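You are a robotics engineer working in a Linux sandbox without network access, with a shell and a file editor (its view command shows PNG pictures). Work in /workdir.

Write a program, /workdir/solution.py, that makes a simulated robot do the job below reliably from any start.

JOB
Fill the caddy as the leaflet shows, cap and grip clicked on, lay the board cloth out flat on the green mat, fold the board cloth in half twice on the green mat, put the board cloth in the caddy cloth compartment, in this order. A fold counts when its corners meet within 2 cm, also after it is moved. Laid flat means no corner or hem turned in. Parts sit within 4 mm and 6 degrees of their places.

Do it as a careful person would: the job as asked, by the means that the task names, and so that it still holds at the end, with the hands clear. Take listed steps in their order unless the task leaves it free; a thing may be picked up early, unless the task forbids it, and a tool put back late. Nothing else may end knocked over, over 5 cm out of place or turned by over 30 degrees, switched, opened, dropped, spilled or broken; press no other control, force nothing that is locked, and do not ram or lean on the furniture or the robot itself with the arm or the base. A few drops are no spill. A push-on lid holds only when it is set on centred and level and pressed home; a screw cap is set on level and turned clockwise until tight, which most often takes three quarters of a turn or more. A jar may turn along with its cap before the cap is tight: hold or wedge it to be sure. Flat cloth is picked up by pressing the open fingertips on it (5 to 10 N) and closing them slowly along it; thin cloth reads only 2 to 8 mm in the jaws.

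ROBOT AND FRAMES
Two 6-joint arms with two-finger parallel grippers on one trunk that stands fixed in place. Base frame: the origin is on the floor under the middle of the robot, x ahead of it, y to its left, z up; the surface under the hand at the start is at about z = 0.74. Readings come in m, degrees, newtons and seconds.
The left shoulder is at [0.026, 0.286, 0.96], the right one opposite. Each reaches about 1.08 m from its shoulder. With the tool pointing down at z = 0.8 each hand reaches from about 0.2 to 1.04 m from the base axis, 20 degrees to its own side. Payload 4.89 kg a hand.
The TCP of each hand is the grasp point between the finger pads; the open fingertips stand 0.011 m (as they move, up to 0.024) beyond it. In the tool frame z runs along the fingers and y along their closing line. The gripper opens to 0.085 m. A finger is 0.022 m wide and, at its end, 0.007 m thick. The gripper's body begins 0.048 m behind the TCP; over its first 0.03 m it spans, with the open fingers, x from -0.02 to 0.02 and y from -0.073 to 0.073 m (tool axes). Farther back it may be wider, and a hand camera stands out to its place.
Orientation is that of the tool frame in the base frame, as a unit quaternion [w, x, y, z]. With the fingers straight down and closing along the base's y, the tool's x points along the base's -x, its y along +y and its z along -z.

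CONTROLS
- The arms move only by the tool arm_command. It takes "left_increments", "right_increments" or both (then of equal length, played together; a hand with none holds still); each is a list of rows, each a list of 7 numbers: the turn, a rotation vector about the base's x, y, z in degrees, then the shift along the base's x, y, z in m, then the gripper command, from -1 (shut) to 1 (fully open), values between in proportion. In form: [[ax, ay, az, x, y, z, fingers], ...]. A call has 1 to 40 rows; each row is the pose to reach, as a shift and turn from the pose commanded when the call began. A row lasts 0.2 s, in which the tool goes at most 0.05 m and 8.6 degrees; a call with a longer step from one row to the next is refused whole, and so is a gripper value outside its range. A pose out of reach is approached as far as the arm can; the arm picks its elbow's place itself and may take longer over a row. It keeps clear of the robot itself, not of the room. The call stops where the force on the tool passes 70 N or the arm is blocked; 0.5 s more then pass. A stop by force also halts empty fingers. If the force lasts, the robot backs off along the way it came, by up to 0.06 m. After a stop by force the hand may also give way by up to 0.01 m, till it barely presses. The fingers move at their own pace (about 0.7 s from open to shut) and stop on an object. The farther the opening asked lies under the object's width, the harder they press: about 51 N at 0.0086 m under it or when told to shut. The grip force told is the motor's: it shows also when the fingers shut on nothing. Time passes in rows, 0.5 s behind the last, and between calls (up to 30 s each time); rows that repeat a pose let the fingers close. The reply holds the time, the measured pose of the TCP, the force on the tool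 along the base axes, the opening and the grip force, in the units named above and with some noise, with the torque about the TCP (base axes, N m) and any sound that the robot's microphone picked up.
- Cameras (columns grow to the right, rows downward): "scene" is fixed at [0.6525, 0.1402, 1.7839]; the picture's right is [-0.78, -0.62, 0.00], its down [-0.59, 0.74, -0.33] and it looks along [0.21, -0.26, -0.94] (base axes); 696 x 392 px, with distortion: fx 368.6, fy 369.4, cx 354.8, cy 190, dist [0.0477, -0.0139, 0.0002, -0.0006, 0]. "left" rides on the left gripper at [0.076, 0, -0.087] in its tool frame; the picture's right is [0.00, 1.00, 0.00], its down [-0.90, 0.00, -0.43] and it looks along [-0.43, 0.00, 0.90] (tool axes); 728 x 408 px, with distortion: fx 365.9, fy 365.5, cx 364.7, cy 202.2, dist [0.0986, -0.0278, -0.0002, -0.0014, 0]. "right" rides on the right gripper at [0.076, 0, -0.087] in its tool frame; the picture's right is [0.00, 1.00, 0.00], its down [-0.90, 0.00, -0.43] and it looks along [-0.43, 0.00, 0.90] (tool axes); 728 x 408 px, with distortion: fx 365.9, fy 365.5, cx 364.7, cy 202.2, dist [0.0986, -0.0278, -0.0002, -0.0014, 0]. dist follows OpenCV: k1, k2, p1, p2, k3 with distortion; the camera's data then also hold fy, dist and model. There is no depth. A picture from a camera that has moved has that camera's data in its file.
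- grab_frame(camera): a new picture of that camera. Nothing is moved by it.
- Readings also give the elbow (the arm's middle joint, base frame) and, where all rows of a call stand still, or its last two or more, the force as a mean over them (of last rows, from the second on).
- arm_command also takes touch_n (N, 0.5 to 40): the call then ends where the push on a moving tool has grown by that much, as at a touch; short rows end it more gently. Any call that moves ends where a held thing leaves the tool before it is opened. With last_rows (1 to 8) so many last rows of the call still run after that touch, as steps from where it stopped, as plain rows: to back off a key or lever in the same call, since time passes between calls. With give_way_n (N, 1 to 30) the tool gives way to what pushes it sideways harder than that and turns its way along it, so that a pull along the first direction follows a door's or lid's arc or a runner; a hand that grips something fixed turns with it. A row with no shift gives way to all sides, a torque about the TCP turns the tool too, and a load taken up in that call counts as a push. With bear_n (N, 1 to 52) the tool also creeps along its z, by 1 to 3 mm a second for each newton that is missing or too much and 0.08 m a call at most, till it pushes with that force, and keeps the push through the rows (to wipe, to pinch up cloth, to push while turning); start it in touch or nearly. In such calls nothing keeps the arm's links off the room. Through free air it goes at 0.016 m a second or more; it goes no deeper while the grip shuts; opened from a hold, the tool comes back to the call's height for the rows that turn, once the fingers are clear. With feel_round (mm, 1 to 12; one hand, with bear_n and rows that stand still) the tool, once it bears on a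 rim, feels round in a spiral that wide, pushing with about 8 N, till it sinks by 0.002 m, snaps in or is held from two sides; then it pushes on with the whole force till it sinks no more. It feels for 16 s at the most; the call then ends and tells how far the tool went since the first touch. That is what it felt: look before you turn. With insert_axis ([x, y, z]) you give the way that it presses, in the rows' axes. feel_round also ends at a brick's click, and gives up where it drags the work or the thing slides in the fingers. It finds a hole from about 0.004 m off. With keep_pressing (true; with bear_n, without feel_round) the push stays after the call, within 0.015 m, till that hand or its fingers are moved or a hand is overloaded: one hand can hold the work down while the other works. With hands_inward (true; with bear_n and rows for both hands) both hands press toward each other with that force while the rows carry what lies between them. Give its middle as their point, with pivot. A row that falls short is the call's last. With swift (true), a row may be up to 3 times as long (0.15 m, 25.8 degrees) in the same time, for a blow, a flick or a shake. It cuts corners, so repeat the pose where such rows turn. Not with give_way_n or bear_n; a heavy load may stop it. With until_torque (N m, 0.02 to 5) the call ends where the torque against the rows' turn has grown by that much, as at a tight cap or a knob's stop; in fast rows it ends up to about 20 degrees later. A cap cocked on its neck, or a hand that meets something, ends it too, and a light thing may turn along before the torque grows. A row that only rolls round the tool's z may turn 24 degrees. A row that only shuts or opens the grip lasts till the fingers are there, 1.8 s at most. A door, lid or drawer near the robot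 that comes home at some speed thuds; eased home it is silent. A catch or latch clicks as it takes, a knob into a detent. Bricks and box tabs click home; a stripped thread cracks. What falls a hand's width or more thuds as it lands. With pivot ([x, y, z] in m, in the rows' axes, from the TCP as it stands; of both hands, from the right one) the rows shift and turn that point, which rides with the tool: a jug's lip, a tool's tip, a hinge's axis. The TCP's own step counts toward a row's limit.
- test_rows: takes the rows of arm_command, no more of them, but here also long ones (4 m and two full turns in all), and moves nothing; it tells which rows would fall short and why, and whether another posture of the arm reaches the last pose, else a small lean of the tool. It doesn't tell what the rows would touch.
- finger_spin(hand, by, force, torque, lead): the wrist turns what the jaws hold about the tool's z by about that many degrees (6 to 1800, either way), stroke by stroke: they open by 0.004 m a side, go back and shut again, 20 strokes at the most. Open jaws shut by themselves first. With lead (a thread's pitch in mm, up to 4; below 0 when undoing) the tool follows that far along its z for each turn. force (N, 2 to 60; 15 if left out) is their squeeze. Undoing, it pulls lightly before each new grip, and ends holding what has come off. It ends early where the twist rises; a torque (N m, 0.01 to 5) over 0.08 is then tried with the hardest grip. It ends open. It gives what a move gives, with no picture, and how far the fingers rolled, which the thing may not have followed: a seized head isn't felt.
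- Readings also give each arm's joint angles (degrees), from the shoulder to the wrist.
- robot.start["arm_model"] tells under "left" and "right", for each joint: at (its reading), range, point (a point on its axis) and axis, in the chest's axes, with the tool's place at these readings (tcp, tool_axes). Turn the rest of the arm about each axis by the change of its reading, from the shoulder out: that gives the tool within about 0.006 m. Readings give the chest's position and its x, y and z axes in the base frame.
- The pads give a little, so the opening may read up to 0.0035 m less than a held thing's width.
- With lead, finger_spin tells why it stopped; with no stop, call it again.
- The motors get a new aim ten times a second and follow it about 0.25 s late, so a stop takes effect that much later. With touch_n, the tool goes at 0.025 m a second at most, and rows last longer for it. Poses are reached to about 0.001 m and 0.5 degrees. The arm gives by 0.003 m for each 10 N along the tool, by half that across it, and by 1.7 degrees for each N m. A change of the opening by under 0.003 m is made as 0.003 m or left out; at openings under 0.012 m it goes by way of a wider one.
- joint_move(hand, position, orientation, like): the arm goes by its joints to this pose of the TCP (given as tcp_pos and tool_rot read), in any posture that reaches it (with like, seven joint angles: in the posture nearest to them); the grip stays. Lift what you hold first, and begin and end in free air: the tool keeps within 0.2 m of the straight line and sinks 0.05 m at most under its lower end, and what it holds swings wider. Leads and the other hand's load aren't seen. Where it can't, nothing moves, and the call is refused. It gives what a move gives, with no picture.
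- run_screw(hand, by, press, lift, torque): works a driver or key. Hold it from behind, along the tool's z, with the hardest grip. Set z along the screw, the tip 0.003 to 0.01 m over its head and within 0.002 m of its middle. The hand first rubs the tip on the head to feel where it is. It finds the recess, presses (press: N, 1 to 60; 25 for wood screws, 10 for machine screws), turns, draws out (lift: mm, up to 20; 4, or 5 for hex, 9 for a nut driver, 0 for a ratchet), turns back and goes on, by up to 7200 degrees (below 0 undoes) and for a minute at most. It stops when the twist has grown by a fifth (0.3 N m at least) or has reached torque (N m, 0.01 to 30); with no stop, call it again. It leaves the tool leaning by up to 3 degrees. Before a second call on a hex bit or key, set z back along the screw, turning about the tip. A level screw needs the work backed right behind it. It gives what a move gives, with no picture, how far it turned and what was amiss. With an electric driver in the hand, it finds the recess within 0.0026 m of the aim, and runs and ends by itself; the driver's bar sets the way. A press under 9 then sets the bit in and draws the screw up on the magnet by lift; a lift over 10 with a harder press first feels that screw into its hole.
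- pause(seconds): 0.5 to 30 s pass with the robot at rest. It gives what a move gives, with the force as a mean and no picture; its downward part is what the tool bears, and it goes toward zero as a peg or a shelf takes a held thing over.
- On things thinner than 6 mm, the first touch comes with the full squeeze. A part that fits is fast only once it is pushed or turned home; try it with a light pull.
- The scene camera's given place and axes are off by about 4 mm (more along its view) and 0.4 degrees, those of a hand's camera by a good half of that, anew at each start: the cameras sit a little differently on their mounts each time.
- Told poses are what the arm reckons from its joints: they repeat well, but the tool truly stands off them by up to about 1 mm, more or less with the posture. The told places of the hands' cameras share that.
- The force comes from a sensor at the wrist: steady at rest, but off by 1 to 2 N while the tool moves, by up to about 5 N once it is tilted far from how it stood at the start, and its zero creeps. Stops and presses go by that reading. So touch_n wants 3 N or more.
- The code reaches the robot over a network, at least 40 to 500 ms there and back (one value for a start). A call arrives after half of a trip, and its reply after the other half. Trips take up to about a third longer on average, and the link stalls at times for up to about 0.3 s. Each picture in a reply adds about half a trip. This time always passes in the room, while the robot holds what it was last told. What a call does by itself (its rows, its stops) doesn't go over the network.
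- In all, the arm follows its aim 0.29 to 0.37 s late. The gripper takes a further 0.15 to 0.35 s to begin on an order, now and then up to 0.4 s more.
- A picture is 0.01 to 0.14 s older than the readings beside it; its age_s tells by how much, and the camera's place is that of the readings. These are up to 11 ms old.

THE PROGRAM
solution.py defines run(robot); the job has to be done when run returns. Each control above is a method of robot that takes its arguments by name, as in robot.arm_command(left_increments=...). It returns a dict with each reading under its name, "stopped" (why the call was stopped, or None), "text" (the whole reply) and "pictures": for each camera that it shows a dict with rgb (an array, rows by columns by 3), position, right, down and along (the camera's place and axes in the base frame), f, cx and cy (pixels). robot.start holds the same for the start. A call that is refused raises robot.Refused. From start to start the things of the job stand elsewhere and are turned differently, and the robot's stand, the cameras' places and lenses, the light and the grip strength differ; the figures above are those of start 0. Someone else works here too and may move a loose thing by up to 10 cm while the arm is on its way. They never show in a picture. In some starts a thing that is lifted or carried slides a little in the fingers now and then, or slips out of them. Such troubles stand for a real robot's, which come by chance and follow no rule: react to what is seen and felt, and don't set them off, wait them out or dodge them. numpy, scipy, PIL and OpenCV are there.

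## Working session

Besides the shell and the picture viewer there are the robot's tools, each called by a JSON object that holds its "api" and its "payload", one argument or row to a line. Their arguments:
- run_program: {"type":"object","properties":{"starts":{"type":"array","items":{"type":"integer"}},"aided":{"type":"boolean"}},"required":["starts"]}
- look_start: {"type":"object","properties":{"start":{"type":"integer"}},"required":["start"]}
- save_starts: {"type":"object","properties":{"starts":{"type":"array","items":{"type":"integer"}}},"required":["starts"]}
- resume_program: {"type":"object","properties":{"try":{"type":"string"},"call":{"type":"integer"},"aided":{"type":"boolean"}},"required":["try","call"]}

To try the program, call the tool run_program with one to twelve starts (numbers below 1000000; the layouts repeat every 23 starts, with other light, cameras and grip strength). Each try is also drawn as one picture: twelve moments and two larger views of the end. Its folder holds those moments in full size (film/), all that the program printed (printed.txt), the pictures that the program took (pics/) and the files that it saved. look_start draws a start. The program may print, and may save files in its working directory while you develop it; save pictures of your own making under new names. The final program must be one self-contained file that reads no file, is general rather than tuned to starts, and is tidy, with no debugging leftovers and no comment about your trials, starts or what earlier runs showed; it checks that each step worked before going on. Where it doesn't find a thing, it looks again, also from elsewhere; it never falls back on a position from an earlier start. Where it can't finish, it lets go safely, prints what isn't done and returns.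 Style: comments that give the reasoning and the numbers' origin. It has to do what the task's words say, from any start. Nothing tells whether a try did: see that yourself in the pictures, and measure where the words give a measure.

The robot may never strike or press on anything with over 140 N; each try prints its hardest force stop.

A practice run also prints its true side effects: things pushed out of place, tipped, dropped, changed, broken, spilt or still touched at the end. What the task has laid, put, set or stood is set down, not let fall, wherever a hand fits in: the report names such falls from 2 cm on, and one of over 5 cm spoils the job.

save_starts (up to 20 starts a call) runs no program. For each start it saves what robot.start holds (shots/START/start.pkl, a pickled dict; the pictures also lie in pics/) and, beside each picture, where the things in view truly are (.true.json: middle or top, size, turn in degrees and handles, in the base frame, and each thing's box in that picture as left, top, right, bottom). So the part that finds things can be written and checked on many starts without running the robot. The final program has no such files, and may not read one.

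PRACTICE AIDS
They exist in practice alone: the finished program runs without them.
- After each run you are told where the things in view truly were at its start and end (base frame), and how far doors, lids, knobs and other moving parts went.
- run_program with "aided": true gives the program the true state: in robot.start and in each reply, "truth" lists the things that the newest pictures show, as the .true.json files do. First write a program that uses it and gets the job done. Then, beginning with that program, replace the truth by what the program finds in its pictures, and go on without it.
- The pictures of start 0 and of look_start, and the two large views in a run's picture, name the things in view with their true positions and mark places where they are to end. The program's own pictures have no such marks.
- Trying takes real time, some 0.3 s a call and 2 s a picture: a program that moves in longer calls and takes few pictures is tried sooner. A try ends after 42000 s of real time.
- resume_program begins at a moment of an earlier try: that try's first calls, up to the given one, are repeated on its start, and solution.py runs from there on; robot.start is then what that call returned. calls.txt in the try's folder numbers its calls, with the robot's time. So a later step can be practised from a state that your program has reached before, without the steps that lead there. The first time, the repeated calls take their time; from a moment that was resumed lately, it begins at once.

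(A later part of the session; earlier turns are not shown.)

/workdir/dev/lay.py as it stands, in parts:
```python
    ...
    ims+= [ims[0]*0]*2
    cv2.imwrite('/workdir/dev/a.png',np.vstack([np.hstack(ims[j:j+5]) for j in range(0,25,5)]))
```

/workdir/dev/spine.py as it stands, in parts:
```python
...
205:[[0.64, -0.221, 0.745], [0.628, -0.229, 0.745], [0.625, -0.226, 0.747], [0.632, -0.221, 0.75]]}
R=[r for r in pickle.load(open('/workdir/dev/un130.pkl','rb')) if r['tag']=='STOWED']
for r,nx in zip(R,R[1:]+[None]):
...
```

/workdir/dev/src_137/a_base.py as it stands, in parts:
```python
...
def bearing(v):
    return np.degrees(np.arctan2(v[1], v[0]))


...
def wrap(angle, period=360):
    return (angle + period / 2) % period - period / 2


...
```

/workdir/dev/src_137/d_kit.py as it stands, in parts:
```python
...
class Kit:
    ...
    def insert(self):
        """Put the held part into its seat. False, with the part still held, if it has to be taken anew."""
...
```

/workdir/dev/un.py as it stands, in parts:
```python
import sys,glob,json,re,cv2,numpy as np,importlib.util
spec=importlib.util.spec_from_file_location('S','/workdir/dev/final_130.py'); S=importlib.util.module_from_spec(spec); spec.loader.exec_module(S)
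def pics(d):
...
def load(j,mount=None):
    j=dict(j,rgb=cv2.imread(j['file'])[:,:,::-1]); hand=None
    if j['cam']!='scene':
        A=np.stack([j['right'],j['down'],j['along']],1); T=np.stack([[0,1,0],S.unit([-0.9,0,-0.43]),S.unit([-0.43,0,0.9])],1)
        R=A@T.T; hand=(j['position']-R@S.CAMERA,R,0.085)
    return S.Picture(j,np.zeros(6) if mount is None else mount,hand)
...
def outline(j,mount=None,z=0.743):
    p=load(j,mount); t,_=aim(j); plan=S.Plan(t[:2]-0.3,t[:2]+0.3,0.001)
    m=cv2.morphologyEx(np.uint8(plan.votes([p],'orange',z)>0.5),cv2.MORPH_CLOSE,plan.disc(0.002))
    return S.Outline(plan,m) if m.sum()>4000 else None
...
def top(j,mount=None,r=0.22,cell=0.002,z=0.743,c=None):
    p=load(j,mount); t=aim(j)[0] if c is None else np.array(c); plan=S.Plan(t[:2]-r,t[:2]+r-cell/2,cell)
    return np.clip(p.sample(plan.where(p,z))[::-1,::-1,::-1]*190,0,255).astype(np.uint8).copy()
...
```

```bash
cd /workdir; sed -n 400,729p src/f_cloth.py
```

```text
    def spread(self):
        """Make the move that its outline calls for, until it lies on the mat as a full square."""
        self.look(self.whereabouts() if self.seen is None else [0.78, self.y], 0.45)
        lays, force, ironed, near_misses = 0, 3, False, 0
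        while self.arms.last['time'] < PATIENCE:
            seen, target = self.seen, np.array([0.78, self.y])
            # Blur and a tip's droop take up to 0.007 off a corner, and a hem waves by as much.
            slack = np.interp(near_misses, [6, 14], [0, 0.0025])
            whole, sharp = abs(seen.sides - CLOTH) < 0.009, seen.missing < 0.007 + slack
            # The near corners will be hidden by the first fold, which turns a kinked one in.
            sharp[:2] = seen.missing[:2] < (0.0065 + slack if ironed else 0.0042)
            lies_open = whole.all() and seen.dent < 0.0075 and self.on_mat()
            if lies_open and sharp.all():
                return
            near_misses += lies_open
            try:
                if lies_open and not ironed and seen.missing.max() < 0.013:
                    ironed = True
                    dbg('IRON', np.flatnonzero(~sharp))  #DBG
                    for corner in np.flatnonzero(~sharp):
                        self.iron(corner)
                elif whole[2] and sharp[2:].all() and seen.quad[2:, 0].max() < 0.87 and seen.area > 0.055:
                    dbg('DRAW')  #DBG
                    force, ironed = min(force + 2, 9), False    # the fingers may have slid on it the time before
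                    self.draw_onto_mat(force)
                elif grips := lays < 5 and (self.hem_grips() or self.end_grips()):
                    lays += 1 if seen.area > 0.06 else 0.5
                    dbg('HANG', norm(grips[LEFT][0] - grips[RIGHT][0]))  #DBG
                    self.hang_and_lay(grips)
                elif not self.tried and seen.middle[1] > self.y:
                    target = seen.middle
                    target = self.open_out()
                else:
                    lays, target = 0, seen.middle
                    target = self.shake_out()
            except Spoilt:
                dbg('spoilt')  #DBG
                self.settle()
            self.look(target, 0.52)
        raise Trouble('no attempt has come out neat')

    # ---- folding

    def lay(self, pair, y, length, end, spin):
        """Lay what hangs double from the hands onto the mat, toward the robot.

        Its corners flare by up to 50 mm, and those that point ahead would be turned under.
        So they first brush a long way over the mat, until they all trail.
        """
        touch = MAT_Z + length
        self.carry(pair.poses(0.97, y, touch + 0.03, 45, spin), step=0.02, hold=3, ease=True)
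        self.truth('turned' if spin else 'hung', 'scene')  #DBG
        self.carry(pair.ways([(x, y, z, 45, spin) for x, z in [
            (0.97, touch - 0.005), (0.94, touch - 0.017), (end + 0.11, touch - 0.034), (end + 0.07, touch - 0.06),
            (end + 0.03, 0.777), (end, 0.76 if spin else 0.753)]]), step=0.015, hold=1)
        self.truth('laid' if spin else 'laid1', 'scene')  #DBG

    def fold_once(self):
        """Lift it by both ends of its middle line, so that it hangs double, and lay it down."""
        quad, y = self.seen.quad, self.y
        ends = {LEFT: quad[[NEAR_LEFT, FAR_LEFT]].mean(0), RIGHT: quad[[NEAR_RIGHT, FAR_RIGHT]].mean(0)}
        across = unit(ends[LEFT] - ends[RIGHT])
        spots = {hand: ends[hand] + SIDE[hand] * 0.02 * across for hand in HANDS}
        lean = next(lean for lean in range(10, 40, 2) if in_reach(RIGHT, *tips(at(spots[RIGHT], 0.9), tool(90, lean))))
        self.touch({hand: (spots[hand], tool(bearing(SIDE[hand] * across), lean)) for hand in HANDS}, BITE)
        self.pinch(HANDS)
        pair = Pair.abreast(norm(self.fingertips(LEFT) - self.fingertips(RIGHT)), 90, lean)
        self.carry(pair.ways([(quad[:, 0].mean() + 0.02, y, 0.85), (0.87, y, 0.9)]), step=0.02)
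        self.lay(pair, y, 0.14, 0.7, 0)
        self.let_go(0.025, self.along_fingers())
        self.look([0.77, y], 0.42)
        dbg('FOLD1', np.round(self.truth('fold1') or [], 3)[:2])  #DBG
        whole = abs(self.seen.sides - [CLOTH, 0.148] * 2) - self.leeway < [0.012, 0.007] * 2
        if not (whole.all() and self.seen.missing[2:].max() < 0.008 + self.leeway and self.on_mat()):
            raise Spoilt

    def bare_lower_hem(self, hem, out, R):
        """Push the upper layer back a little. Returns where the lower one ends, and how much of it shows."""
        arms = self.arms
        for push in (0.008, 0.01, 0.012, 0.015, 0.018, 0.022, None):   # it springs back by about half
            arms.move(LEFT, (arms.pos(LEFT) + 0.012 * UP, None),
                      tips(at(hem + 0.003 * out, MAT_Z + 0.013), R, BITE), hold=2)
            hem, strip = bared_strip(self.eyes.snap(LEFT), hem, out)
            dbg('  strip', hem, strip, loud=LAB); self.truth('bared')  #DBG
            if 0.0038 < strip < 0.012:
                return hem, strip
            if push is None or strip >= 0.012:
                raise Spoilt
            self.touch({LEFT: (hem - (strip + 0.014 - FINGER) * out, R)}, BITE, distance=0.025)
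            arms.shift(LEFT, at((strip - push) * out, 0), step=0.003, hold=1, **self.pressing(5))

    def pinch_hems(self, hem, out):
        """Fingers that press on two layers pinch only the upper one; a ridge in the lower one raises both."""
        arms, R = self.arms, tool(bearing(-out), -3)
        arms.gap[LEFT] = BITE
        arms.travel(LEFT, hovering(hem, R, BITE))
        hem, strip = self.bare_lower_hem(hem, out, R)
        edge, leaning = hem - min(0.0008 + strip / 2, 0.005) * out, tool(bearing(-out), -40)
        xy, z = edge + FINGER * heading(40)[0] * out, FINGER * heading(40)[1]
        arms.move(LEFT, tips(at(xy, MAT_Z + z + 0.008), leaning, BITE), hold=1)
        arms.move(LEFT, tips(at(xy, TABLE + z - 0.005), leaning, BITE), touch_n=4)
        self.pinch([LEFT], 0.0055)
        dbg('  ridge', arms.opening(LEFT), loud=LAB); self.truth('ridge', LEFT)  #DBG
        arms.shift(LEFT, 0.005 * UP, step=0.003)
        arms.grip({LEFT: 0.03}, rows=2)
        # The ridge stays standing, and is taken anew with the hand upright, out of the other one's way.
        inside = hem - (strip + 0.012) * out
        arms.move(LEFT, (arms.pos(LEFT) + 0.015 * UP, None), tips(at(inside, MAT_Z + 0.022), R, 0.03),
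                  tips(at(inside, MAT_Z + 0.0055), R, 0.01), step=0.01, hold=1)
        arms.grip({LEFT: 0}, rows=4, hold=2)
        dbg('  regrip', arms.opening(LEFT), arms.force(LEFT), loud=LAB); self.truth('regrip', LEFT)  #DBG
        if arms.opening(LEFT) < 0.0033 - self.leeway / 4:    # a ridge of both layers reads 0.0035 or more
            raise Spoilt

    def fold_again(self):
        """Lift it by both ends of its short middle line, turn it, and lay it down."""
        arms, quad = self.arms, self.seen.quad
        middle, out = quad.mean(0), unit(quad[2:].mean(0) - quad[:2].mean(0))
        crease, R = self.seen.crossing(middle, -out), tool(bearing(out), 25)
        self.pinch_hems(self.seen.crossing(middle, out), out)
        gap = arms.gap[RIGHT] = 0.036
        # The right hand comes in low, because its wrist would meet the left one on the way down.
        arms.travel(RIGHT, hovering(crease - 0.05 * out - [0, 0.1], R, gap),
                    hovering(crease - 0.02 * out, R, gap, 0.05))
        self.touch({RIGHT: (crease + 0.021 * out, R)}, gap, over=0.02, distance=0.035)
        self.pinch([RIGHT])
        self.truth('pinched', LEFT)  #DBG
        ends = {hand: self.fingertips(hand) for hand in HANDS}
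        middle, back = (ends[LEFT] + ends[RIGHT]) / 2, rz(-bearing(out))
        pair = Pair({hand: (back @ (ends[hand] - middle) + [SIDE[hand] * 0.001, 0, 0], back @ arms.rot(hand))
                     for hand in HANDS})
        # As far right as the mat and the caddy allow, since the right arm has the longer way.
        y = np.clip(self.eyes.things['caddy'].p[1] + 0.37, self.y - 0.07, self.y + 0.07)
        self.carry(pair.poses(*middle[:2], 0.9, 0, bearing(out)), step=0.02, hold=2)
        self.carry(pair.ways([(*(middle[:2] + share * ([0.88, y] - middle[:2])), 0.9, 15 * share, 90 * share)
                              for share in np.arange(1, 7) / 6]))
        self.lay(pair, y, 0.135, 0.69, 90)
        self.let_go(0.025, {hand: 0.04 * unit([-1, 0, 1]) for hand in HANDS})
        self.tag = 'FOLD2'  #DBG
        self.neaten([0.77, y])
        if not self.on_mat():
            raise Spoilt

    def inspect(self, target, floor, way):
        """Measure the corners of the twice folded cloth, which are on its far side (`way` 1) or near side (-1).

        Returns the hand that looked, the top corner, how far that falls short on the left, and how far
        any two corners are apart.
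        """
        hand, mirror = self.look(target, 0.3, floor + 0.004), np.array([way, 1, 1])
        seen = self.seen
        tag = self.tag; d = self.truth(tag)  #DBG
        if seen.area > 0.0255 or (abs(seen.sides - 0.148) > 0.025).any():
            dbg(tag, 'gross')  #DBG
            raise Spoilt
        corner = at(seen.quad[FAR_LEFT if way > 0 else NEAR_LEFT], TABLE)
        above, beyond = (self.eyes.look(hand, corner + [way * out, out, 0], 90 + 45 * way, 0.3).mirrored(mirror)
                         for out in (0.03, 0.12))
        # From beyond the corner the camera looks into the gaps between the layers.
        near, z = (corner * mirror)[:2], floor + 0.002
        top, outer = top_corner([above, beyond], near, z), outermost(beyond, near, z)
        # The bottom corner is hidden, but layers that have slid apart make the outline larger than
        # half the cloth and its rounded crease, by half as much.
        apart = max(norm(outer - top).max(), gape(beyond, outer[1]), 2 * (max(seen.spans(way)) - 0.151))
        dbg('VIEW', _N[0] - 1, hand, floor, corner)  #DBG
        dbg(tag, '%.0f' % self.arms.last['time'], 'est %.0f' % (1000 * apart), ((top - outer.max(0)) * 1000).round().astype(int), (1000 * np.array([*seen.spans(way), gape(beyond, outer[1])])).round().astype(int), 'true %.0f' % (1000 * d[-1]) if d else '', loud=LAB)  #DBG
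        return hand, top * mirror, outer[:, 1].max() - top[1], apart

    def neaten(self, target):
        """Make sure that the corners meet. If the upper half lies askew, stroke it to the left.

        A stroke away from the spine would only draw the bottom layer back by as much.
        """
        arms = self.arms
        for strokes in range(3):
            hand, top, short, apart = self.inspect(target, MAT_Z, 1)
            if apart < NEAT - 0.001 or short < 0.0065 or strokes == 2:
                break
            stroke = [0, min(short + 0.002, 0.016), 0]      # it springs back a little
            self.touch({hand: (top[:2] + [FINGER - 0.025, -0.025], tool(0, 20))}, 0, over=0.03, distance=0.1)
            arms.move(hand, arms.pose(hand), (arms.pos(hand) + stroke, None), step=0.003, hold=2, **self.pressing(3.5))
            self.rise(hand)
        if apart > NEAT + self.leeway:
            raise Spoilt

    # ---- stowing

    def spine(self, pair):
        """The middle of the folded cloth's near side in y, and for each hand its x there."""
        xs, ys = self.seen.quad[:2].T
        y = ys.mean() - 0.004
        return y, {hand: np.interp(y + place[1], ys, xs) for hand, (place, _) in pair.hands.items()}

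    def pull_off_mat(self):
        """Pull the folded cloth along its diagonal, by the corner where both creases meet.

        Only there are all four layers tied together. One finger pushes against the corner's side
        while the other stands still on top, so that it rises in a ruck between them.
        """
        arms, gap, roll = self.arms, BITE, 12
        xy, R = self.seen.inside(NEAR_RIGHT, 0.016, gap / 2 - 0.007), tool(0, 0, roll)
        self.park(LEFT)
        self.touch({RIGHT: (xy, R)}, gap, over=0.022)
        push = np.array([0, gap / 2 - 0.003, 0.002 + tip(0) - tip(gap) - gap / 2 * heading(roll)[1]])
        shares = np.minimum(np.arange(1, 12) / 8, 1)
        arms.send({RIGHT: [(arms.pos(RIGHT) + share * push, R) for share in shares]}, {RIGHT: gap * (1 - shares)})
        dbg('  scooped', [arms.opening(RIGHT)], arms.force(RIGHT), loud=LAB); self.truth('scooped', RIGHT)  #DBG
        way = (TABLE_EDGE - 0.02 - self.seen.quad[NEAR_RIGHT, 0]) * np.array([1, 0.92]) * self.holding(RIGHT)
        arms.move(RIGHT, *[(arms.pos(RIGHT) + at(share * way, up), R)
                           for share, up in ((0, 0.005), (1, 0.005), (1, 0.015))], step=0.012, hold=1)
        self.truth('pulled', RIGHT)  #DBG
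        arms.grip({RIGHT: 0.05}, rows=2, hold=1)    # let go in the air, the ruck springs open
        self.rise(RIGHT)
        self.look(self.seen.middle + way, 0.3, MAT_Z + 0.004)
        self.truth('let'); dbg('  let', self.seen.quad[:2].ravel(), loud=LAB)  #DBG

    def slide_out(self):
        """Press on it where it lies on the bare table, and draw it on.

        Its layers cling to each other (friction 0.45) better than to the table (0.23), so it
        slides as a whole. On the mat (0.65) it would be pulled apart.
        """
        arms, pair = self.arms, Pair.abreast(0.11, 90, 9)
        y, spine = self.spine(pair)
        arms.go(Pair.abreast(0.22, 90, 15).poses(0.63, y, 0.93))
        bare = self.eyes.mat.p[0] - MAT_HALF[0] - 0.006
        self.touch({hand: ([min(spine[hand] + 0.04, bare), y + place[1]], ry(-18) @ R)
                    for hand, (place, R) in pair.hands.items()}, 0, over=0.025)
        arms.go({hand: [(arms.pos(hand) - [share * min(spine[hand] - (TABLE_EDGE - 0.022), 0.04), 0, 0], None)
                        for share in (0, 0, 1)] for hand in HANDS}, step=0.008, hold=2, **self.pressing(7))
        dbg('  slid', np.array([*spine.values()]), [arms.force(h) for h in HANDS], loud=LAB)  #DBG
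        self.rise(*HANDS)
        self.look([0.64, y], 0.3, MAT_Z + 0.004)
        self.truth('slid')  #DBG

    def pull_to_edge(self):
        """Bring the folded cloth's spine out over the table's edge, where a finger gets under it."""
        for _ in range(5):
            spine = self.seen.quad[:2, 0].max()
            if spine < TABLE_EDGE - 0.011:
                return
            if spine > 0.63:
                self.pull_off_mat()
            else:
                self.slide_out()
        raise Spoilt

    def take_spine(self, pair):
        """Come at the overhanging spine from behind, raise it on the lower fingers, and close on all four layers."""
        arms, (y, spine) = self.arms, self.spine(pair)
        depth = min(0.008, TABLE_EDGE - 0.005 - max(spine.values()))

        def ways(*stops):
            return {hand: [pair.poses(spine[hand] + depth + ahead, y, z, tilt)[hand] for ahead, z, tilt in stops]
                    for hand in HANDS}

        dbg('  spine', np.array([*spine.values()]))  #DBG
        arms.gap.update({LEFT: 0.05, RIGHT: 0.05})
        arms.go(Pair.abreast(0.22, 90, 11).poses(0.56, y, 0.95, 40))
        arms.go(ways((-0.03, 0.8, 65), (-0.03, 0.745, 65), (0, 0.743, 65)), step=0.025, hold=1)
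        for tilt in (63, 45, 68):   # the spine's round back can prop the jaws open, but not at every tilt
            arms.grip({LEFT: 0.014, RIGHT: 0.014}, rows=3, hold=1)
            arms.go(ways((0.006, 0.756, tilt)), step=0.01, hold=1)
            arms.grip({LEFT: 0, RIGHT: 0}, rows=3, hold=4)
            if max(map(arms.opening, HANDS)) < 0.0055:
                break
            dbg('PROPPED', [arms.opening(h) for h in HANDS], loud=LAB)  #DBG
        self.truth('faces', LEFT)  #DBG
        dbg('  faces', [arms.opening(h) for h in HANDS], [arms.force(h) for h in HANDS])  #DBG
        if not all(map(self.holding, HANDS)):
            raise Spoilt
        self.carry(pair.ways([(0.59, y, 0.78, 35), (0.63, y, 0.85, 30), (0.68, y, 0.92, 20)]), step=0.02, hold=2)

    def stow(self):
        """Lift the folded cloth by its spine, and draw it over the caddy's near wall into the compartment.

        That way its corners trail; lowered from above, they would be turned under on the slippery floor.
        """
        self.pull_to_edge()
        self.tag = 'edge'  #DBG
        self.neaten(self.seen.middle)
        self.pull_to_edge()
        self.park(LEFT)
        self.kit.see_caddy()
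        self.kit.park_caddy()
        self.park(RIGHT)
        pair = Pair.abreast(0.118, 90, 11)
        self.take_spine(pair)
        self.truth('taken', 'scene')  #DBG
        x, y = self.eyes.things['caddy'].place(COMPARTMENT)[:2] - [0, 0.003]
        wall = x - 0.099
        self.carry(pair.poses(wall + 0.03, y, 0.93, 10), step=0.03, hold=2, ease=True)
        self.truth('over', LEFT)  #DBG
        self.carry(pair.ways([(wall + ahead, y, z, tilt) for ahead, z, tilt in [
            (-0.05, 0.93, 10), (-0.05, 0.88, 5), (-0.045, 0.8, 0), (0.015, 0.792, -15), (0.055, 0.76, -12),
            (0.105, 0.757, -2), (0.152, 0.757, 6)]]), step=0.013, hold=1)
        self.truth('dragged', LEFT)  #DBG
        # The far fingers stroke the spine down as they leave.
        self.arms.grip({LEFT: 0.018, RIGHT: 0.018}, rows=2)
        self.arms.go(pair.poses(wall + 0.172, y, 0.757, 12), step=0.006, hold=1)
        self.rise(*HANDS)
        self.tag = 'STOWED'  #DBG
        if self.inspect([x, y], TABLE + CADDY_FLOOR, -1)[3] > NEAT + self.leeway:
            raise Spoilt

    def put_away(self):
        """Spread, fold and stow it. A fold cannot be mended, so after any fault it is spread out anew."""
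        self.calibrate()
        troubles = 0
        for attempt in itertools.count():
            self.leeway = np.interp(attempt, [6, 16], [0, 0.02 - NEAT])
            try:
                self.spread()
                dbg('FLAT %.0f' % self.arms.last['time'])  #DBG
                self.fold_once()
                self.fold_again()
                self.stow()
                dbg('ACCEPTED')  #DBG
                if self.arms.last['time'] < LOOP: continue  #DBG
                print(f'The cloth is folded and stowed, at attempt {attempt + 1}.')
                return
            except Spoilt:
                dbg('SPOILT')  #DBG
                self.settle()
            except (Trouble, self.arms.robot.Refused) as trouble:
                troubles += 1
                if troubles > 3 or self.arms.last['time'] > PATIENCE:
                    raise
                print(f'Looking again, because {trouble}.')
                self.settle()
```

```bash
cd /workdir; cat src/e_shape.py; grep -n "PATIENCE\|class Trouble\|class Spoilt\|class Lost\|class Stopped\|stopped" src/*.py
```

```text
# ---------------------------------------------------------------- seeing the cloth

CLOTH = 0.293   # its side, measured when it lies flat
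NEAR_RIGHT, NEAR_LEFT, FAR_LEFT, FAR_RIGHT = range(4)
Corner = namedtuple('Corner', 'xy angle into index')


class Spoilt(Exception):
    """A move went wrong, and the cloth has to be looked at anew."""


class Outline:
    """The cloth's border as seen from above: anticlockwise, with a point to a millimetre."""

    def __init__(self, plan, mask):
        found = cv2.findContours(np.uint8(mask), cv2.RETR_EXTERNAL, cv2.CHAIN_APPROX_NONE)[0]
        cells = max(found, key=cv2.contourArea)[:, 0]
        self.area = cv2.contourArea(cells) * plan.cell ** 2
        xy = plan.xy[cells[:, 1], cells[:, 0]]
        xy = (np.roll(xy, 1, 0) + xy + np.roll(xy, -1, 0)) / 3
        length = np.cumsum(norm(xy - np.roll(xy, 1, 0)))
        self.xy = np.stack([np.interp(np.arange(0, length[-1], 0.001), length, xy[:, k], period=length[-1])
                            for k in (0, 1)], 1)
        self.middle = (self.xy.min(0) + self.xy.max(0)) / 2
        self.quad = self.four_sides()

    def corners(self):
        """Where the border turns sharply outward."""
        behind, ahead = (unit(np.roll(self.xy, k, 0) - self.xy) for k in (22, -22))
        angle = (bearing(behind.T) - bearing(ahead.T)) % 360
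        sharpest = np.min([np.roll(angle, k) for k in range(-15, 16)], 0)
        return [Corner(self.xy[k], angle[k], unit(behind[k] + ahead[k]), k)
                for k in np.flatnonzero((angle < 150) & (angle == sharpest))]

    def depth(self, xy):
        """How far inside the border a point lies."""
        return cv2.pointPolygonTest(np.float32(1000 * self.xy), tuple(1000. * xy), True) / 1000

    def hems(self):
        """Stretches of the border that may be one whole hem, each with how unlike that it looks."""
        for a, b in itertools.permutations(self.corners(), 2):
            stretch = np.roll(self.xy, -a.index, 0)[:(b.index - a.index) % len(self.xy)]
            arc, chord = 0.001 * len(stretch), norm(a.xy - b.xy)
            odd = sum(max(abs(corner.angle - 88) - 10, 0) for corner in (a, b))
            yield abs(arc - CLOTH) / 0.03 + (arc - chord) / 0.02 + odd / 50, stretch

    def four_sides(self):
        """Where straight lines along its four sides meet, whether or not the cloth gets there."""
        middle, along = rectangle(self.xy)
        R = rz(wrap(along, 90))[:2, :2]
        local = (self.xy - middle) @ R
        share = local / abs(local).max(0)
        lines = []
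        for axis, way in ((1, -1), (0, -1), (1, 1), (0, 1)):
            side = local[(way * share[:, axis] > 0) & (abs(share[:, 1 - axis]) < 0.8)]
            slope, offset = np.polyfit(side[:, 1 - axis], side[:, axis], 1)
            lines.append(([1, -slope] if axis == 0 else [-slope, 1], offset))
        return middle + np.array([np.linalg.solve([a[0], b[0]], [a[1], b[1]])
                                  for a, b in zip(lines, lines[1:] + lines[:1])]) @ R.T

    @property
    def sides(self):
        """The lengths of the near, left, far and right side."""
        return norm(np.roll(self.quad, -1, 0) - self.quad)

    def spans(self, way):
        """Its full depth on the left, and its full width on the far side (`way` 1) or the near one (-1)."""
        spine = self.quad[[NEAR_LEFT, NEAR_RIGHT] if way > 0 else [FAR_LEFT, FAR_RIGHT]]
        x, y = ((self.xy - self.middle) @ rz(bearing(spine[0] - spine[1]) - 90)[:2, :2]).T
        return np.ptp(x[y > 0.02]), np.ptp(y[way * x > 0])

    @property
    def missing(self):
        """How far the cloth falls short of each of those four corners."""
        return norm(self.quad[:, None] - self.xy).min(1)

    @property
    def dent(self):
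        """How far the border draws in between its outermost points, as it does where a hem is tucked under."""
        hull = cv2.convexHull(np.float32(1000 * self.xy))
        return max(cv2.pointPolygonTest(hull, tuple(1000. * xy), True) for xy in self.xy) / 1000

    def inside(self, corner, depth, width):
        """The point that lies so far inside the near or far side at that corner, and so far inside the other."""
        return self.quad[corner] + [depth, width] @ unit(self.quad[[3 - corner, corner ^ 1]] - self.quad[corner])

    def crossing(self, start, way):
        """Where a line from a point on the cloth leaves it."""
        off = self.xy - start
        ahead = off @ way
        return start + way * ahead[(ahead > 0) & (norm(off - ahead[:, None] * way) < 0.012)].mean()

    def spots(self):
        """Places all over the cloth, the innermost first, for when no corner can be taken."""
        points = grid(*(np.arange(low, high, 0.02) for low, high in zip(self.xy.min(0), self.xy.max(0))))
        return [Corner(xy - 0.028 * heading(way), 180, heading(way), 0)
                for xy in sorted(points, key=self.depth, reverse=True)[:20] for way in (0, 90, -90)]


def bared_strip(picture, hem, out):
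    """Where the lower layer ends, and how far from there the upper one's hem shows as a dark line."""
    inward, aside = np.arange(-0.012, 0.035, 0.0005), np.arange(-0.012, 0.0121, 0.001)
    xy = hem - inward[:, None, None] * out + aside[:, None] * [-out[1], out[0]]
    rgb = picture.sample(picture.project(np.dstack([xy, np.full(xy.shape[:2], MAT_Z + 0.002)])))
    edge = (looks('orange', rgb).mean(1) > 0.5).argmax()
    red = cv2.blur(rgb[..., 0], (5, 1))
    dark = 1 - red / cv2.morphologyEx(red, cv2.MORPH_CLOSE, np.ones((9, 1), np.uint8))
    dark[:edge + 4] = 0
    # The darkest spots of mere grain do not lie in a line.
    darkest = inward[dark.argmax(0)]
    line = np.median(darkest)
    dbg('  line', line, np.mean(abs(darkest - line) < 0.0016), np.median(dark.max(0)))  #DBG
    return hem - inward[edge] * out, line - inward[edge] if np.mean(abs(darkest - line) < 0.0016) > 0.7 else 0.


def corner_likeness(picture, plan, z):
    """For each cell, how clearly a far hem and a left hem meet there, from 0 to 1.

    A hem casts a thin shadow, so that it shows on another layer too.
    """
    uv = plan.where(picture, z)
    rgb, free = picture.sample(uv), cv2.erode(picture.sample(uv, picture.free), plan.disc(0.003))
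    light = np.log(np.maximum(plan.blur(rgb[..., 0] - 0.5 * rgb[..., 2], 0.0006), 0.05))
    sides = []
    for axis in (0, 1):
        drop = np.roll(light, 2, axis) - np.roll(light, -2, axis)
        beside, around = (np.maximum(np.roll(drop, k, axis), np.roll(drop, -k, axis)) for k in (2, 5))
        # Grain makes steps of up to 2 %, and the shading of a wrinkle is as steep all around.
        hem = np.clip((drop - np.maximum(around, 0)) / 0.04, -1, 1) * (drop > 0.8 * beside)
        hem *= free * np.roll(looks('orange', rgb), 3, axis)
        rays = [cv2.line(np.zeros((91, 91)), (45, 45), np.int32(45.5 - 45 * heading(90 * axis + angle)), 1)
                for angle in range(-33, 34, 3)]
        sides.append(np.max([cv2.filter2D(hem, -1, ray / ray.sum()) for ray in rays], 0))
    return np.minimum(*sides).clip(0)


def top_corner(pictures, near, z):
    """The top layer's corner, which is the innermost in view."""
    plan = Plan(near - 0.08, near + 0.03, 0.0005)
    X = grid(*np.add.outer(near, np.arange(-0.05, 0.02, 0.0007)), z + np.arange(0, 0.026, 0.001))
    score = np.mean([plan.read(corner_likeness(picture, plan, z),
                               (X + (X - picture.eye) * (X[:, 2:] - z) / (picture.eye[2] - X[:, 2:]))[:, :2])
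                     for picture in pictures], 0)
    clear = X[score >= min(0.58, score.max())]
    close = norm(X[:, :2] - clear[(clear @ [1, 0.5, 0]).argmin(), :2]) < 0.005
    return X[close & (score >= 0.93 * score[close].max())].mean(0)


def outermost(picture, near, z):
    """The points of the cloth that stand out farthest ahead, aslant and to the left, if they are at that height."""
    plan = Plan(near - 0.06, near + 0.06, 0.0005)
    xy = plan.xy[plan.blur(plan.votes([picture], 'orange', z), 0.0005) > 0.5]
    if not len(xy):
        raise Spoilt
    return np.c_[xy[(xy @ heading(np.array([20, 45, 70]))).argmax(0)], [z] * 3]


def gape(picture, corner):
    """How far inside the outermost corner the last lit edge appears, behind the shadow of a raised layer."""
    inward, ways = np.arange(-0.004, 0.04, 0.0005), heading(np.arange(190, 261, 2)).T
    xy = corner[:2] + inward[:, None, None] * ways
    rgb = picture.sample(picture.project(np.dstack([xy, np.full(xy.shape[:2], corner[2])])))
    light = np.log(np.maximum(cv2.blur(rgb[..., 0], (3, 1)), 0.05))
    step = light[4:] - light[:-4]
    edge = step[5:-5] - np.maximum(step[10:], 0) > 0.08     # a wrinkle brightens more gradually
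    return np.percentile((edge * inward[7:-7, None]).max(0), 25)
src/a_base.py:29:class Trouble(Exception):
src/a_base.py:224:            stop = re.search(r'row (\d+)', self.last['stopped'] or '')
src/a_base.py:227:            finished = not self.last['stopped'] and 'out of reach' not in self.last['text']
src/a_base.py:236:            if any(w in l for w in ('reach', 'sound', 'heard', 'stopped', 'click', 'went', 'left the', 'meet')): dbg('   !', self.last['time'], l[:230])  #DBG
src/a_base.py:280:        if not self.move(hand, *poses, hold=1) and self.last['stopped']:
src/a_base.py:281:            raise Trouble(f'the {hand} hand was stopped on its way')
src/e_shape.py:8:class Spoilt(Exception):
src/f_cloth.py:5:PATIENCE = 10000    # seconds after which no further attempt is begun
src/f_cloth.py:6:PATIENCE = CAP or PATIENCE  #DBG
src/f_cloth.py:172:            if 'left the tool' in (arms.last['stopped'] or '') and all(map(self.holding, ways)):
src/f_cloth.py:175:            dbg('LOST', [self.arms.opening(h) for h in ways], self.arms.last['stopped'])  #DBG
src/f_cloth.py:404:        while self.arms.last['time'] < PATIENCE:
src/f_cloth.py:726:                if troubles > 3 or self.arms.last['time'] > PATIENCE:
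```

```bash
cd /workdir; grep -l "STOWED" runs/*/printed.txt | sed 's/runs\///; s/_start.*//' | sort -n | uniq -c | tr '\n' ' '; echo; f=$(grep -l "STOWED.*est" runs/12*/printed.txt | tail -1); echo $f; grep -n -B12 "STOWED.*est" $f | tail -16 | cut -c1-330; ls runs/137_start207; sed -n 200,296p src/a_base.py
```

```text
      1 075       4 076       6 077       7 080       3 085       1 090       1 095       1 099       1 110       1 112       1 120       1 124       1 126       1 129 
runs/129_start158/printed.txt
7-pulled      0   2  -4|    4   0  -2|    2  -4   2|   -6   0   2| [718.  54. 746.] 11
8-let         0   2  -4|    3   0  -2|    2  -4   2|   -6   0   2| [719.  54. 746.] 10
9-  let [ 0.5693 -0.0836  0.5747  0.0584]
10-  slid [0.574  0.5697] [array([1.96, 0.68, 7.82]), array([1.86, 0.3 , 7.44])]
11-slid        1   2  -4|    3   0  -2|    2  -3   2|   -6   1   2| [709.  57. 746.] 10
12-edge        1   2  -4|    3   0  -2|    2  -3   2|   -6   1   2| [709.  57. 746.] 10
13-edge 667 est 12 [-9 -1  7] [149 149  10] true 10
14-faces       1   2  -3|    3   0  -1|    2  -4   2|   -5   1   3| [709.  57. 746.] 9
15-taken     -12   1  -2|   -3  -3  -6|    0  -2  -2|   14   4   8| [690.  55. 786.] 28
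16-over      -12   1  -1|   -3  -3  -5|    0  -2  -2|   14   4   7| [ 642. -225.  794.] 27
17-dragged    -7  -2   2|   -6  -2  -1|    2  -1  -1|   10   4  -1| [ 629. -221.  746.] 18
18-STOWED     -2   0   4|   -6  -1   0|    0  -2  -2|    8   4  -2| [ 631. -220.  746.] 15
19:STOWED 738 est 13 [-3 -2  6] [154 151   2] true 15
calls.txt
film
film.png
pics
printed.txt
solution.py

    def force(self, hand):
        return np.array(self.last.get(hand + '_mean force', self.last[hand + '_force']))

    def send(self, paths, gaps=None, **options):
        """Play one pose to a row for each hand. True if every row was reached."""
        gaps, done = gaps or {}, 0
        count = len(next(iter(paths.values())))
        finished = True
        while done < count and finished:
            rows = {}
            for hand, path in paths.items():
                p0, R0 = self.pose(hand)
                rows[hand] = []
                for k in range(done, min(done + 40, count)):
                    swing = turn_of(path[k][1] @ R0.T)
                    if norm(swing) > 165:   # a rotation vector would jump at half a turn
                        break
                    gap = gaps[hand][k] if hand in gaps else self.gap[hand]
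                    rows[hand].append([*map(float, swing), *map(float, path[k][0] - p0),
                                       float(np.clip(2 * gap / OPEN - 1, -1, 1))])
            size = min(map(len, rows.values()))
            self.last = self.robot.arm_command(
                **{hand + '_increments': rows[hand][:size] for hand in rows}, **options)
            stop = re.search(r'row (\d+)', self.last['stopped'] or '')
            done += int(stop[1]) - 1 if stop else size
            self.heard += ''.join(line for line in self.last['text'].splitlines() if 'heard' in line)
            finished = not self.last['stopped'] and 'out of reach' not in self.last['text']
            self.tell(options)  #DBG
        self.gap.update({hand: gaps[hand][-1] for hand in gaps})
        self.rest = {hand: path[done:] for hand, path in paths.items()}
        return finished

    def tell(self, options):  #DBG
        for l in self.last['text'].split('\n'):  #DBG
            if 'force on the tool changed' in l or ('touch_n' in options and 'touch' in l and 'sound' not in l): continue  #DBG
            if any(w in l for w in ('reach', 'sound', 'heard', 'stopped', 'click', 'went', 'left the', 'meet')): dbg('   !', self.last['time'], l[:230])  #DBG

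    def go(self, ways, step=0.045, hold=0, ease=False, **options):
        """Move each hand through its poses in straight lines, `step` to a row.

        The last joint's roll is blended, so that it never winds past its end. `hold` rows of
        standing still follow. An orientation of None keeps the one before.
        """
        ways = {hand: [way] if isinstance(way, tuple) else way for hand, way in ways.items()}
        paths = {hand: [] for hand in ways}
        now = {hand: self.pose(hand) for hand in ways}
        for leg in zip(*ways.values()):
            goal = {hand: (np.array(p, float), now[hand][1] if R is None else R)
                    for hand, (p, R) in zip(ways, leg)}
            rolls = {hand: (posture(hand, *now[hand])[1], posture(hand, *goal[hand])[1])
                     for hand in ways}
            count = 1
            for hand in ways:
                length = norm(goal[hand][0] - now[hand][0])
                swing = np.degrees(np.arccos(min(1, now[hand][1][:, 2] @ goal[hand][1][:, 2])))
                # A row may turn by 8.6 degrees; the arm's own swing adds to the roll.
                count = max(count, length / step,
                            (abs(rolls[hand][1] - rolls[hand][0]) + swing) / 7.5 + 15 * length)
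            count = int(np.ceil(count * (1.5 if ease else 1)))
            before = now
            for t in np.arange(1, count + 1) / count:
                t, row = t * t * (3 - 2 * t) if ease else t, {}
                for hand in ways:
                    (p0, R0), (p1, R1), (roll0, roll1) = now[hand], goal[hand], rolls[hand]
                    p, z = p0 + t * (p1 - p0), unit(R0[:, 2] + t * (R1[:, 2] - R0[:, 2]))
                    row[hand] = p, rolled(hand, p, z, roll0 + t * (roll1 - roll0))
                # With the wrist nearly straight, the hand can turn faster still.
                parts = 1 + max(norm(turn_of(row[hand][1] @ before[hand][1].T)) for hand in ways) // 8.2
                for hand in ways:
                    paths[hand] += [between(before[hand], row[hand], k / parts) for k in np.arange(parts) + 1]
                before = row
            now = goal
        return self.send({hand: path + path[-1:] * hold for hand, path in paths.items()}, **options)

    def move(self, hand, *poses, **options):
        return self.go({hand: list(poses)}, **options)

    def travel(self, hand, *poses):
        """Move through free air, and come to rest."""
        if not self.move(hand, *poses, hold=1) and self.last['stopped']:
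            raise Trouble(f'the {hand} hand was stopped on its way')

    def shift(self, hand, by, **options):
        return self.move(hand, (self.pos(hand) + by, None), **options)

    def grip(self, gaps, rows=1, hold=0, **options):
        """Bring the jaws to these openings, evenly over so many rows."""
        steps = {hand: [*np.linspace(self.gap[hand], gap, rows + 1)[1:], *[gap] * hold]
                 for hand, gap in gaps.items()}
        return self.send({hand: [self.pose(hand)] * (rows + hold) for hand in gaps}, steps, **options)

    def picture(self, camera):
        reply = self.robot.grab_frame(camera=camera)
        self.truth = reply.get('truth')  #DBG
        keep(self, reply['pictures'][camera], camera)  #DBG
        return reply['pictures'][camera]
```

```bash
cd /workdir; grep -h -E "^(edge|faces|taken|over|dragged|STOWED)" runs/{080,085,090,095,099,110,112,120,124,126,129}_*/printed.txt | cut -c1-120 | head -120; ls runs/129_start158 runs/077_start*| head -40; cat src/z_dbg.py; ls dev | tr '\n' ' '
```

```text
STOWED [0.047] 1586
STOWED [0.01] 885
STOWED [0.034] 957
STOWED [0.024] 1240
STOWED [0.01] 776
STOWED [0.02] 1730
STOWED [0.027] 980
STOWED [0.014] 1489
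STOWED 1138 est 10 [-8  1  6] [150 154] true 33
STOWED 1201 est 37 [ 27 -25   5] [162 170] true 45
STOWED gross
over       -6  -7  -4|   -5  -3  -6|    4   0  -3|    8  10  14| 28
STOWED     -4  -6  -1|    4  -4  -1|    6   1   0|   -6   9   2| 17
edge       -6   0  -2|    5  -4  -2|    7  -2   2|   -6   6   2| [715.  92. 746.] 15
faces      -6   0  -2|    5  -4  -2|    7  -2   2|   -6   6   2| [715.  92. 746.] 15
over       -6   0   6|   -6  -5  -6|    3  -1  -8|    9   7   8| [ 556. -236.  786.] 24
over       -7   1   9|   -4  -6  -7|    3  -1  -8|    9   6   7| [ 552. -236.  796.] 23
STOWED      5   1   2|   -6  -5   2|   -7  -2  -3|    9   7  -2| [ 629. -242.  748.] 20
edge      -12   0  -2|    4  -2  -2|    6   1   2|    0   0   3| [852.  99. 745.] 18
edge 819 est 9 [-8  1  0] [152 150] true 18
edge      -15   0  -2|    3  -2  -2|    7   2   0|    4   0   2| [855.  98. 744.] 22
edge 846 est 11 [-1  0  0] [150 150] true 22
edge       -6   2  -2|    6  -5  -2|    8  -2   3|   -8   4   2| [712.  94. 745.] 16
edge 896 est 19 [-15   1   1] [158 151] true 16
edge       -9   3  -2|    3  -4  -2|    7  -2   3|   -1   2   2| [716.  93. 745.] 17
edge 923 est 11 [-8  1  2] [153 149] true 17
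faces      -9   3  -2|    3  -4  -2|    7  -2   3|   -1   2   2| [716.  93. 745.] 17
over       -6   4   9|   -6  -4  -6|    4  -2  -8|    9   3   4| [ 632. -238.  796.] 21
dragged     5   1   2|   -6  -5   2|   -7  -3  -3|    9   6  -2| [ 631. -238.  748.] 19
STOWED      4   1   2|   -7  -5   2|   -7  -3  -3|    9   7  -2| [ 632. -239.  748.] 20
STOWED 986 est 23 [-11  -5   5] [161 155] true 20
STOWED      5   1   2|   -6  -5   2|   -7  -3  -3|    9   7  -2| [ 621. -235.  748.] 20
STOWED 1006 est 23 [-11  -6   4] [161 154] true 20
STOWED      4   1   2|   -6  -5   3|   -6  -2  -3|    8   7  -1| [ 610. -230.  748.] 19
STOWED 1027 est 34 [-2 -6  4] [162 154] true 19
edge       -4   0  -3|    4  -3  -2|    3  -2   1|   -4   5   3| [695. 111. 746.] 12
edge 673 est 19 [-7  2  4] [140 152] true 12
faces      -4  -1  -2|    5  -3  -2|    4  -2   2|   -4   5   4| [696. 112. 746.] 13
over       -9  -4  -6|   -3   0  -6|   -2  -3  -4|   13   8  15| [ 640. -217.  810.] 33
dragged   -10  -6   2|   -5   1   0|   -4  -3  -1|   18   7  -1| [ 650. -211.  746.] 31
STOWED     -8  -4   3|   -5   1   0|   -4  -3  -1|   18   7  -1| [ 652. -210.  746.] 29
STOWED 744 est 24 [ 3 -4  3] [153 157] true 29
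edge        7  -4  -4|    3  -2   0|    1  -2   2|  -12   8   2| [714. 102. 746.] 23
edge 646 est 22 [-18   1   2] [150 156] true 23
edge        4  -3  -3|    2  -1   0|    0  -1   1|   -6   6   3| [716. 101. 746.] 15
edge 673 est 14 [-8  2  3] [145 153] true 15
faces       4  -4  -3|    2  -2   0|    0  -2   1|   -6   6   3| [716. 102. 746.] 16
over       -9  -3  -5|   -2  -4  -5|    0  -4  -3|   11  12  13| [ 642. -236.  791.] 31
dragged    -7   0   2|   -7  -1   0|   -2  -8  -1|   16   9  -1| [ 627. -244.  746.] 25
STOWED     -4   2   3|   -7  -1   0|   -3  -9  -1|   15   9  -1| [ 629. -243.  746.] 25
STOWED 745 est 25 [ 2 -7  2] [155 156] true 25
edge       11   4  -4|    7   8   0|   -2 -10   2|  -16  -2   2| [713. 100. 746.] 28
edge 668 est 29 [-28  -8   4] [157 160] true 28
edge        4   5  -3|    2   7  -2|    4 -10   2|  -10  -1   3| [720. 100. 746.] 17
edge 696 est 20 [-14  -9   4] [149 158] true 17
edge       -4   3  -3|    2   5  -1|    6  -9   2|   -5   0   2| [728. 102. 746.] 16
edge 723 est 14 [-8 -7  2] [152 155] true 16
faces       2   2  -4|    4   4  -2|    3  -8   2|  -10   2   4| [713. 106. 746.] 16
taken      -6  25   9|  -12 -28 -22|   -8 -32 -19|   26  35  31| [682.  76. 768.] 90
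over       -4  29  11|  -14 -34 -22|  -12 -36 -19|   31  41  31| [ 626. -261.  777.] 102
dragged     5  26 -14|  -15 -30  16|  -15 -35  12|   24  40 -14| [ 615. -257.  760.] 89
STOWED      6  26 -12|  -16 -33  14|  -15 -37   8|   25  43 -12| [ 618. -265.  756.] 92
edge        1   2  -4|    3   0  -2|    2  -4   2|   -5   2   2| [717.  60. 746.] 9
edge 645 est 11 [-9  0  5] [149 150] true 9
edge       -4   5  -2|   -2   3  -2|    4  -4   2|    2  -3   2| [722.  57. 746.] 13
edge 673 est 13 [ 1 -9  1] [151 150] true 13
faces      -4   4  -2|   -1   2  -2|    4  -3   2|    1  -2   2| [711.  64. 746.] 11
taken      -8   0   0|   -4   0  -3|    0   0  -1|   13   2   5| [687.  64. 784.] 22
edge       -2   4  -4|    2   1  -2|    2  -3   2|   -2  -3   3| [716.  56. 747.] 10
edge 804 est 10 [-6 -9  4] [150 149] true 10
edge       -7   4  -3|    2   0  -2|    3  -2   2|    1  -2   3| [721.  56. 746.] 13
edge 831 est 14 [  1 -10   0] [152 148] true 13
faces      -4   1  -3|    2   1  -1|    2  -2   2|    0  -1   3| [712.  66. 746.] 8
taken      -8  -1   1|   -4   1  -4|    0  -1  -2|   14   0   5| [686.  70. 782.] 22
edge       -2   8  -5|    2   8  -3|    2  -8   3|   -4  -9   4| [710.  56. 748.] 19
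edge 982 est 20 [ -8 -18   5] [150 159] true 19
edge       -4   4  -4|    2   6  -2|    4  -6   2|   -1  -4   2| [712.  60. 746.] 14
edge 1009 est 12 [ -6 -12   1] [150 153] true 14
edge       -7   0  -3|   -1   2  -1|    6  -3   2|    3   0   2| [715.  64. 746.] 14
edge 1036 est 12 [0 1 1] [151 148] true 14
faces      -6   0  -3|    0   2  -1|    6  -3   2|    2   1   2| [714.  64. 746.] 13
taken      -8  -2   2|   -3   1  -3|    1   0  -2|   10   1   2| [681.  61. 786.] 18
over       -9  -2   2|   -3   0  -3|    1   0  -2|   10   1   2| [ 639. -225.  795.] 19
dragged    -3  -2   2|   -2   2   0|    0  -2  -1|    4   0  -2| [ 638. -222.  747.] 8
STOWED      1   1   4|   -2   1   0|   -1  -2  -1|    3  -1  -2| [ 648. -220.  747.] 7
STOWED 1091 est 15 [-1  0  0] [153 150] true 7
edge        1   2  -3|    3   0  -1|    2  -4   2|   -5   0   3| [716.  54. 746.] 9
edge 652 est 10 [-8 -1  6] [149 150  -4] true 9
faces       1   2  -3|    3   0  -1|    2  -4   2|   -5   0   3| [716.  54. 746.] 9
taken     -11   1   0|   -3  -2  -4|    1  -2  -2|   13   4   6| [691.  53. 786.] 25
over      -12   1   0|   -2  -3  -4|    2  -3  -2|   14   4   6| [ 640. -223.  794.] 27
dragged    -6  -2   3|   -5   0  -1|    2  -2  -1|   10   4  -1| [ 629. -220.  746.] 17
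STOWED     -4  -1   4|   -6  -1  -1|    0  -2  -2|    8   3  -2| [ 632. -218.  747.] 15
STOWED 726 est 6 [1 1 2] [152 151   3] true 15
edge        1   2  -4|    3   0  -2|    2  -3   2|   -6   1   2| [709.  57. 746.] 10
edge 667 est 12 [-9 -1  7] [149 149  10] true 10
faces       1   2  -3|    3   0  -1|    2  -4   2|   -5   1   3| [709.  57. 746.] 9
taken     -12   1  -2|   -3  -3  -6|    0  -2  -2|   14   4   8| [690.  55. 786.] 28
over      -12   1  -1|   -3  -3  -5|    0  -2  -2|   14   4   7| [ 642. -225.  794.] 27
dragged    -7  -2   2|   -6  -2  -1|    2  -1  -1|   10   4  -1| [ 629. -221.  746.] 18
STOWED     -2   0   4|   -6  -1   0|    0  -2  -2|    8   4  -2| [ 631. -220.  746.] 15
STOWED 738 est 13 [-3 -2  6] [154 151   2] true 15
runs/077_start28:
calls.txt
eyes.pkl
film.png
log.txt
printed.txt
solution.py
t057.png
t058.png
t061.png
t064.png
t065.png
t066.png
t067.png
t076.png
t079.png
t084.png
v001_scene.pkl
v001_scene.png
v002_right.pkl
v002_right.png
v003_right.pkl
v003_right.png
v004_right.pkl
v004_right.png
v005_right.pkl
v005_right.png
v006_right.pkl
v006_right.png
v007_right.pkl
v007_right.png
v008_right.pkl
v008_right.png
v009_right.pkl
v009_right.png
v010_right.pkl
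v010_right.png
v011_right.pkl
v011_right.png
v012_right.pkl
import pickle, os  #DBG
_LOG = []  #DBG
_N = [0]  #DBG
def dbg(*a, loud=False):  #DBG
    line = ' '.join(('%.4f' % x if isinstance(x, float) else str(x)) for x in a)  #DBG
    open('log.txt', 'a').write(line + '\n')  #DBG
    if loud: print(line)  #DBG
def keep(arms, pic, camera):  #DBG
    _N[0] += 1; name = 'v%03d_%s' % (_N[0], camera)  #DBG
    cv2.imwrite(name + '.png', pic['rgb'][:, :, ::-1])  #DBG
    pickle.dump(dict({k: v for k, v in pic.items() if k != 'rgb'}, truth=arms.truth, camera=camera, state={k: v for k, v in arms.last.items() if k.startswith(('left', 'right', 'time'))}), open(name + '.pkl', 'wb'))  #DBG
    dbg('  pic', name, arms.last['time'])  #DBG
LOOP, CAP = 0, 0  #DBG
_RNG = np.random.default_rng(int.from_bytes(os.urandom(4), 'little'))  #DBG
def pick(name, *values):  #DBG
    v = values[_RNG.integers(len(values))]; dbg('PICK', name, v); return v  #DBG
LAB, LEANS = False, (40,)  #DBG
RELAY = 0  #DBG
a.png apart.pkl apart.py b.png b.sh back.py build.sh c1.py capend.py captop.py cases.py chk.py chk_heap.py cl.py core.py cp.py crop.py curl.py curl2.py curl3.py cv.py cy2.py cy3.py cyc.py dents.pkl dents.py e1.py e10.py e11.py e12.py e13.py e14.py e15.py e16.py e17.py e18.py e19.py e2.py e20.py e21.py e22.py e23.py e3.py e4.py e5.py e6.py e7.py e8.py e9.py ed.py est.py ev.py f_cloth_v1.py final.py final_130.py final_132.py final_137.py flats.py g1.py g2.py gape.py k1.py k2.py k3.py k4.py k5.py k6.py k7.py lay.py layers.py lf.py lib0.py m1.py m2.py mc.py mc2.py mc3.py mont.py off.py pad.py pics.py pin.py r1.py rect.py rows.py seq.py sheet.py sheet0.png sheet1.png sheet2.png sheet3.png showc.py sol065.py spine.py src_076 src_077 src_079 src_080 src_085 src_089 src_091 src_093 src_100 src_101 src_112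 src_124 src_127 src_130 src_132 src_134 src_137 st.py stacks.py sub.py t_carry_corner.py tags.sh tile.py tm.py tops.py tops1.py un.py un130.pkl un137.pkl un2.py v.py v1.py v10.py v11.py v12.py v2.py v3.py v4.py v5.py v6.py v7.py v8.py v9.py views.py w1.py w2.py w3.py w4.py x.py x2.py 
```

```bash
cd /workdir; cat > dev/un3.py <<'EOF'
import sys,pickle; sys.path.insert(0,'/workdir/dev')
from un import *
R=pickle.load(open('/workdir/dev/un130.pkl','rb'))+pickle.load(open('/workdir/dev/un137.pkl','rb'))
tiles=[]
for i,r in enumerate(R):
    if r['tag']!='STOWED': continue
    last = i==len(R)-1 or R[i+1]['d']!=r['d']
    o=outline(r['js'][0],r['mount'],0.748)
    q=o.quad; b=[S.wrap(S.bearing(q[(k+1)%4]-q[k]),90) for k in range(4)]
    e=R[i-1]
    print(r['d'][-3:],r['js'][0]['n'],'LAST' if last else '    ','est %2.0f'%r['apart'],'(t%2.0f g%2.0f)'%(r['t'],r['g']),'off',r['off'].round().astype(int),'spans',r['spans'].round().astype(int),'bear',np.round(b,1),'mid',(1000*o.middle).round().astype(int),'sides',(1000*o.sides).round().astype(int),'miss',(1000*o.missing).round().astype(int),'dent %.1f'%(1000*o.dent),'A %.0f'%(o.area*1e4),'| edge %.0f'%e['apart'],e['off'].round().astype(int),e['spans'].round().astype(int))
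    im=top(r['js'][0],r['mount'],0.11,0.001,0.748,o.middle); cv2.putText(im,'%s %d %s'%(r['d'][-3:],r['js'][0]['n'],'L' if last else ''),(3,14),0,0.5,(255,255,255),1); tiles.append(im)
while len(tiles)%8: tiles.append(tiles[0]*0)
cv2.imwrite('/workdir/dev/a.png',np.vstack([np.hstack(tiles[k:k+8]) for k in range(0,len(tiles),8)]))
EOF
time python3 dev/un3.py
```

```text
[ WARN:0@0.234] global loadsave.cpp:275 findDecoder imread_('/workdir/runs/130_start194/pics/495_right.png'): can't open/read file: check file path/integrity
Traceback (most recent call last):
  File "/workdir/dev/un3.py", line 8, in <module>
    o=outline(r['js'][0],r['mount'],0.748)
  File "/workdir/dev/un.py", line 20, in outline
    p=load(j,mount); t,_=aim(j); plan=S.Plan(t[:2]-0.3,t[:2]+0.3,0.001)
  File "/workdir/dev/un.py", line 10, in load
    j=dict(j,rgb=cv2.imread(j['file'])[:,:,::-1]); hand=None
                 ~~~~~~~~~~~~~~~~~~~~~^^^^^^^^^^
TypeError: 'NoneType' object is not subscriptable

real	0m0.363s
user	0m0.509s
sys	0m0.032s
```

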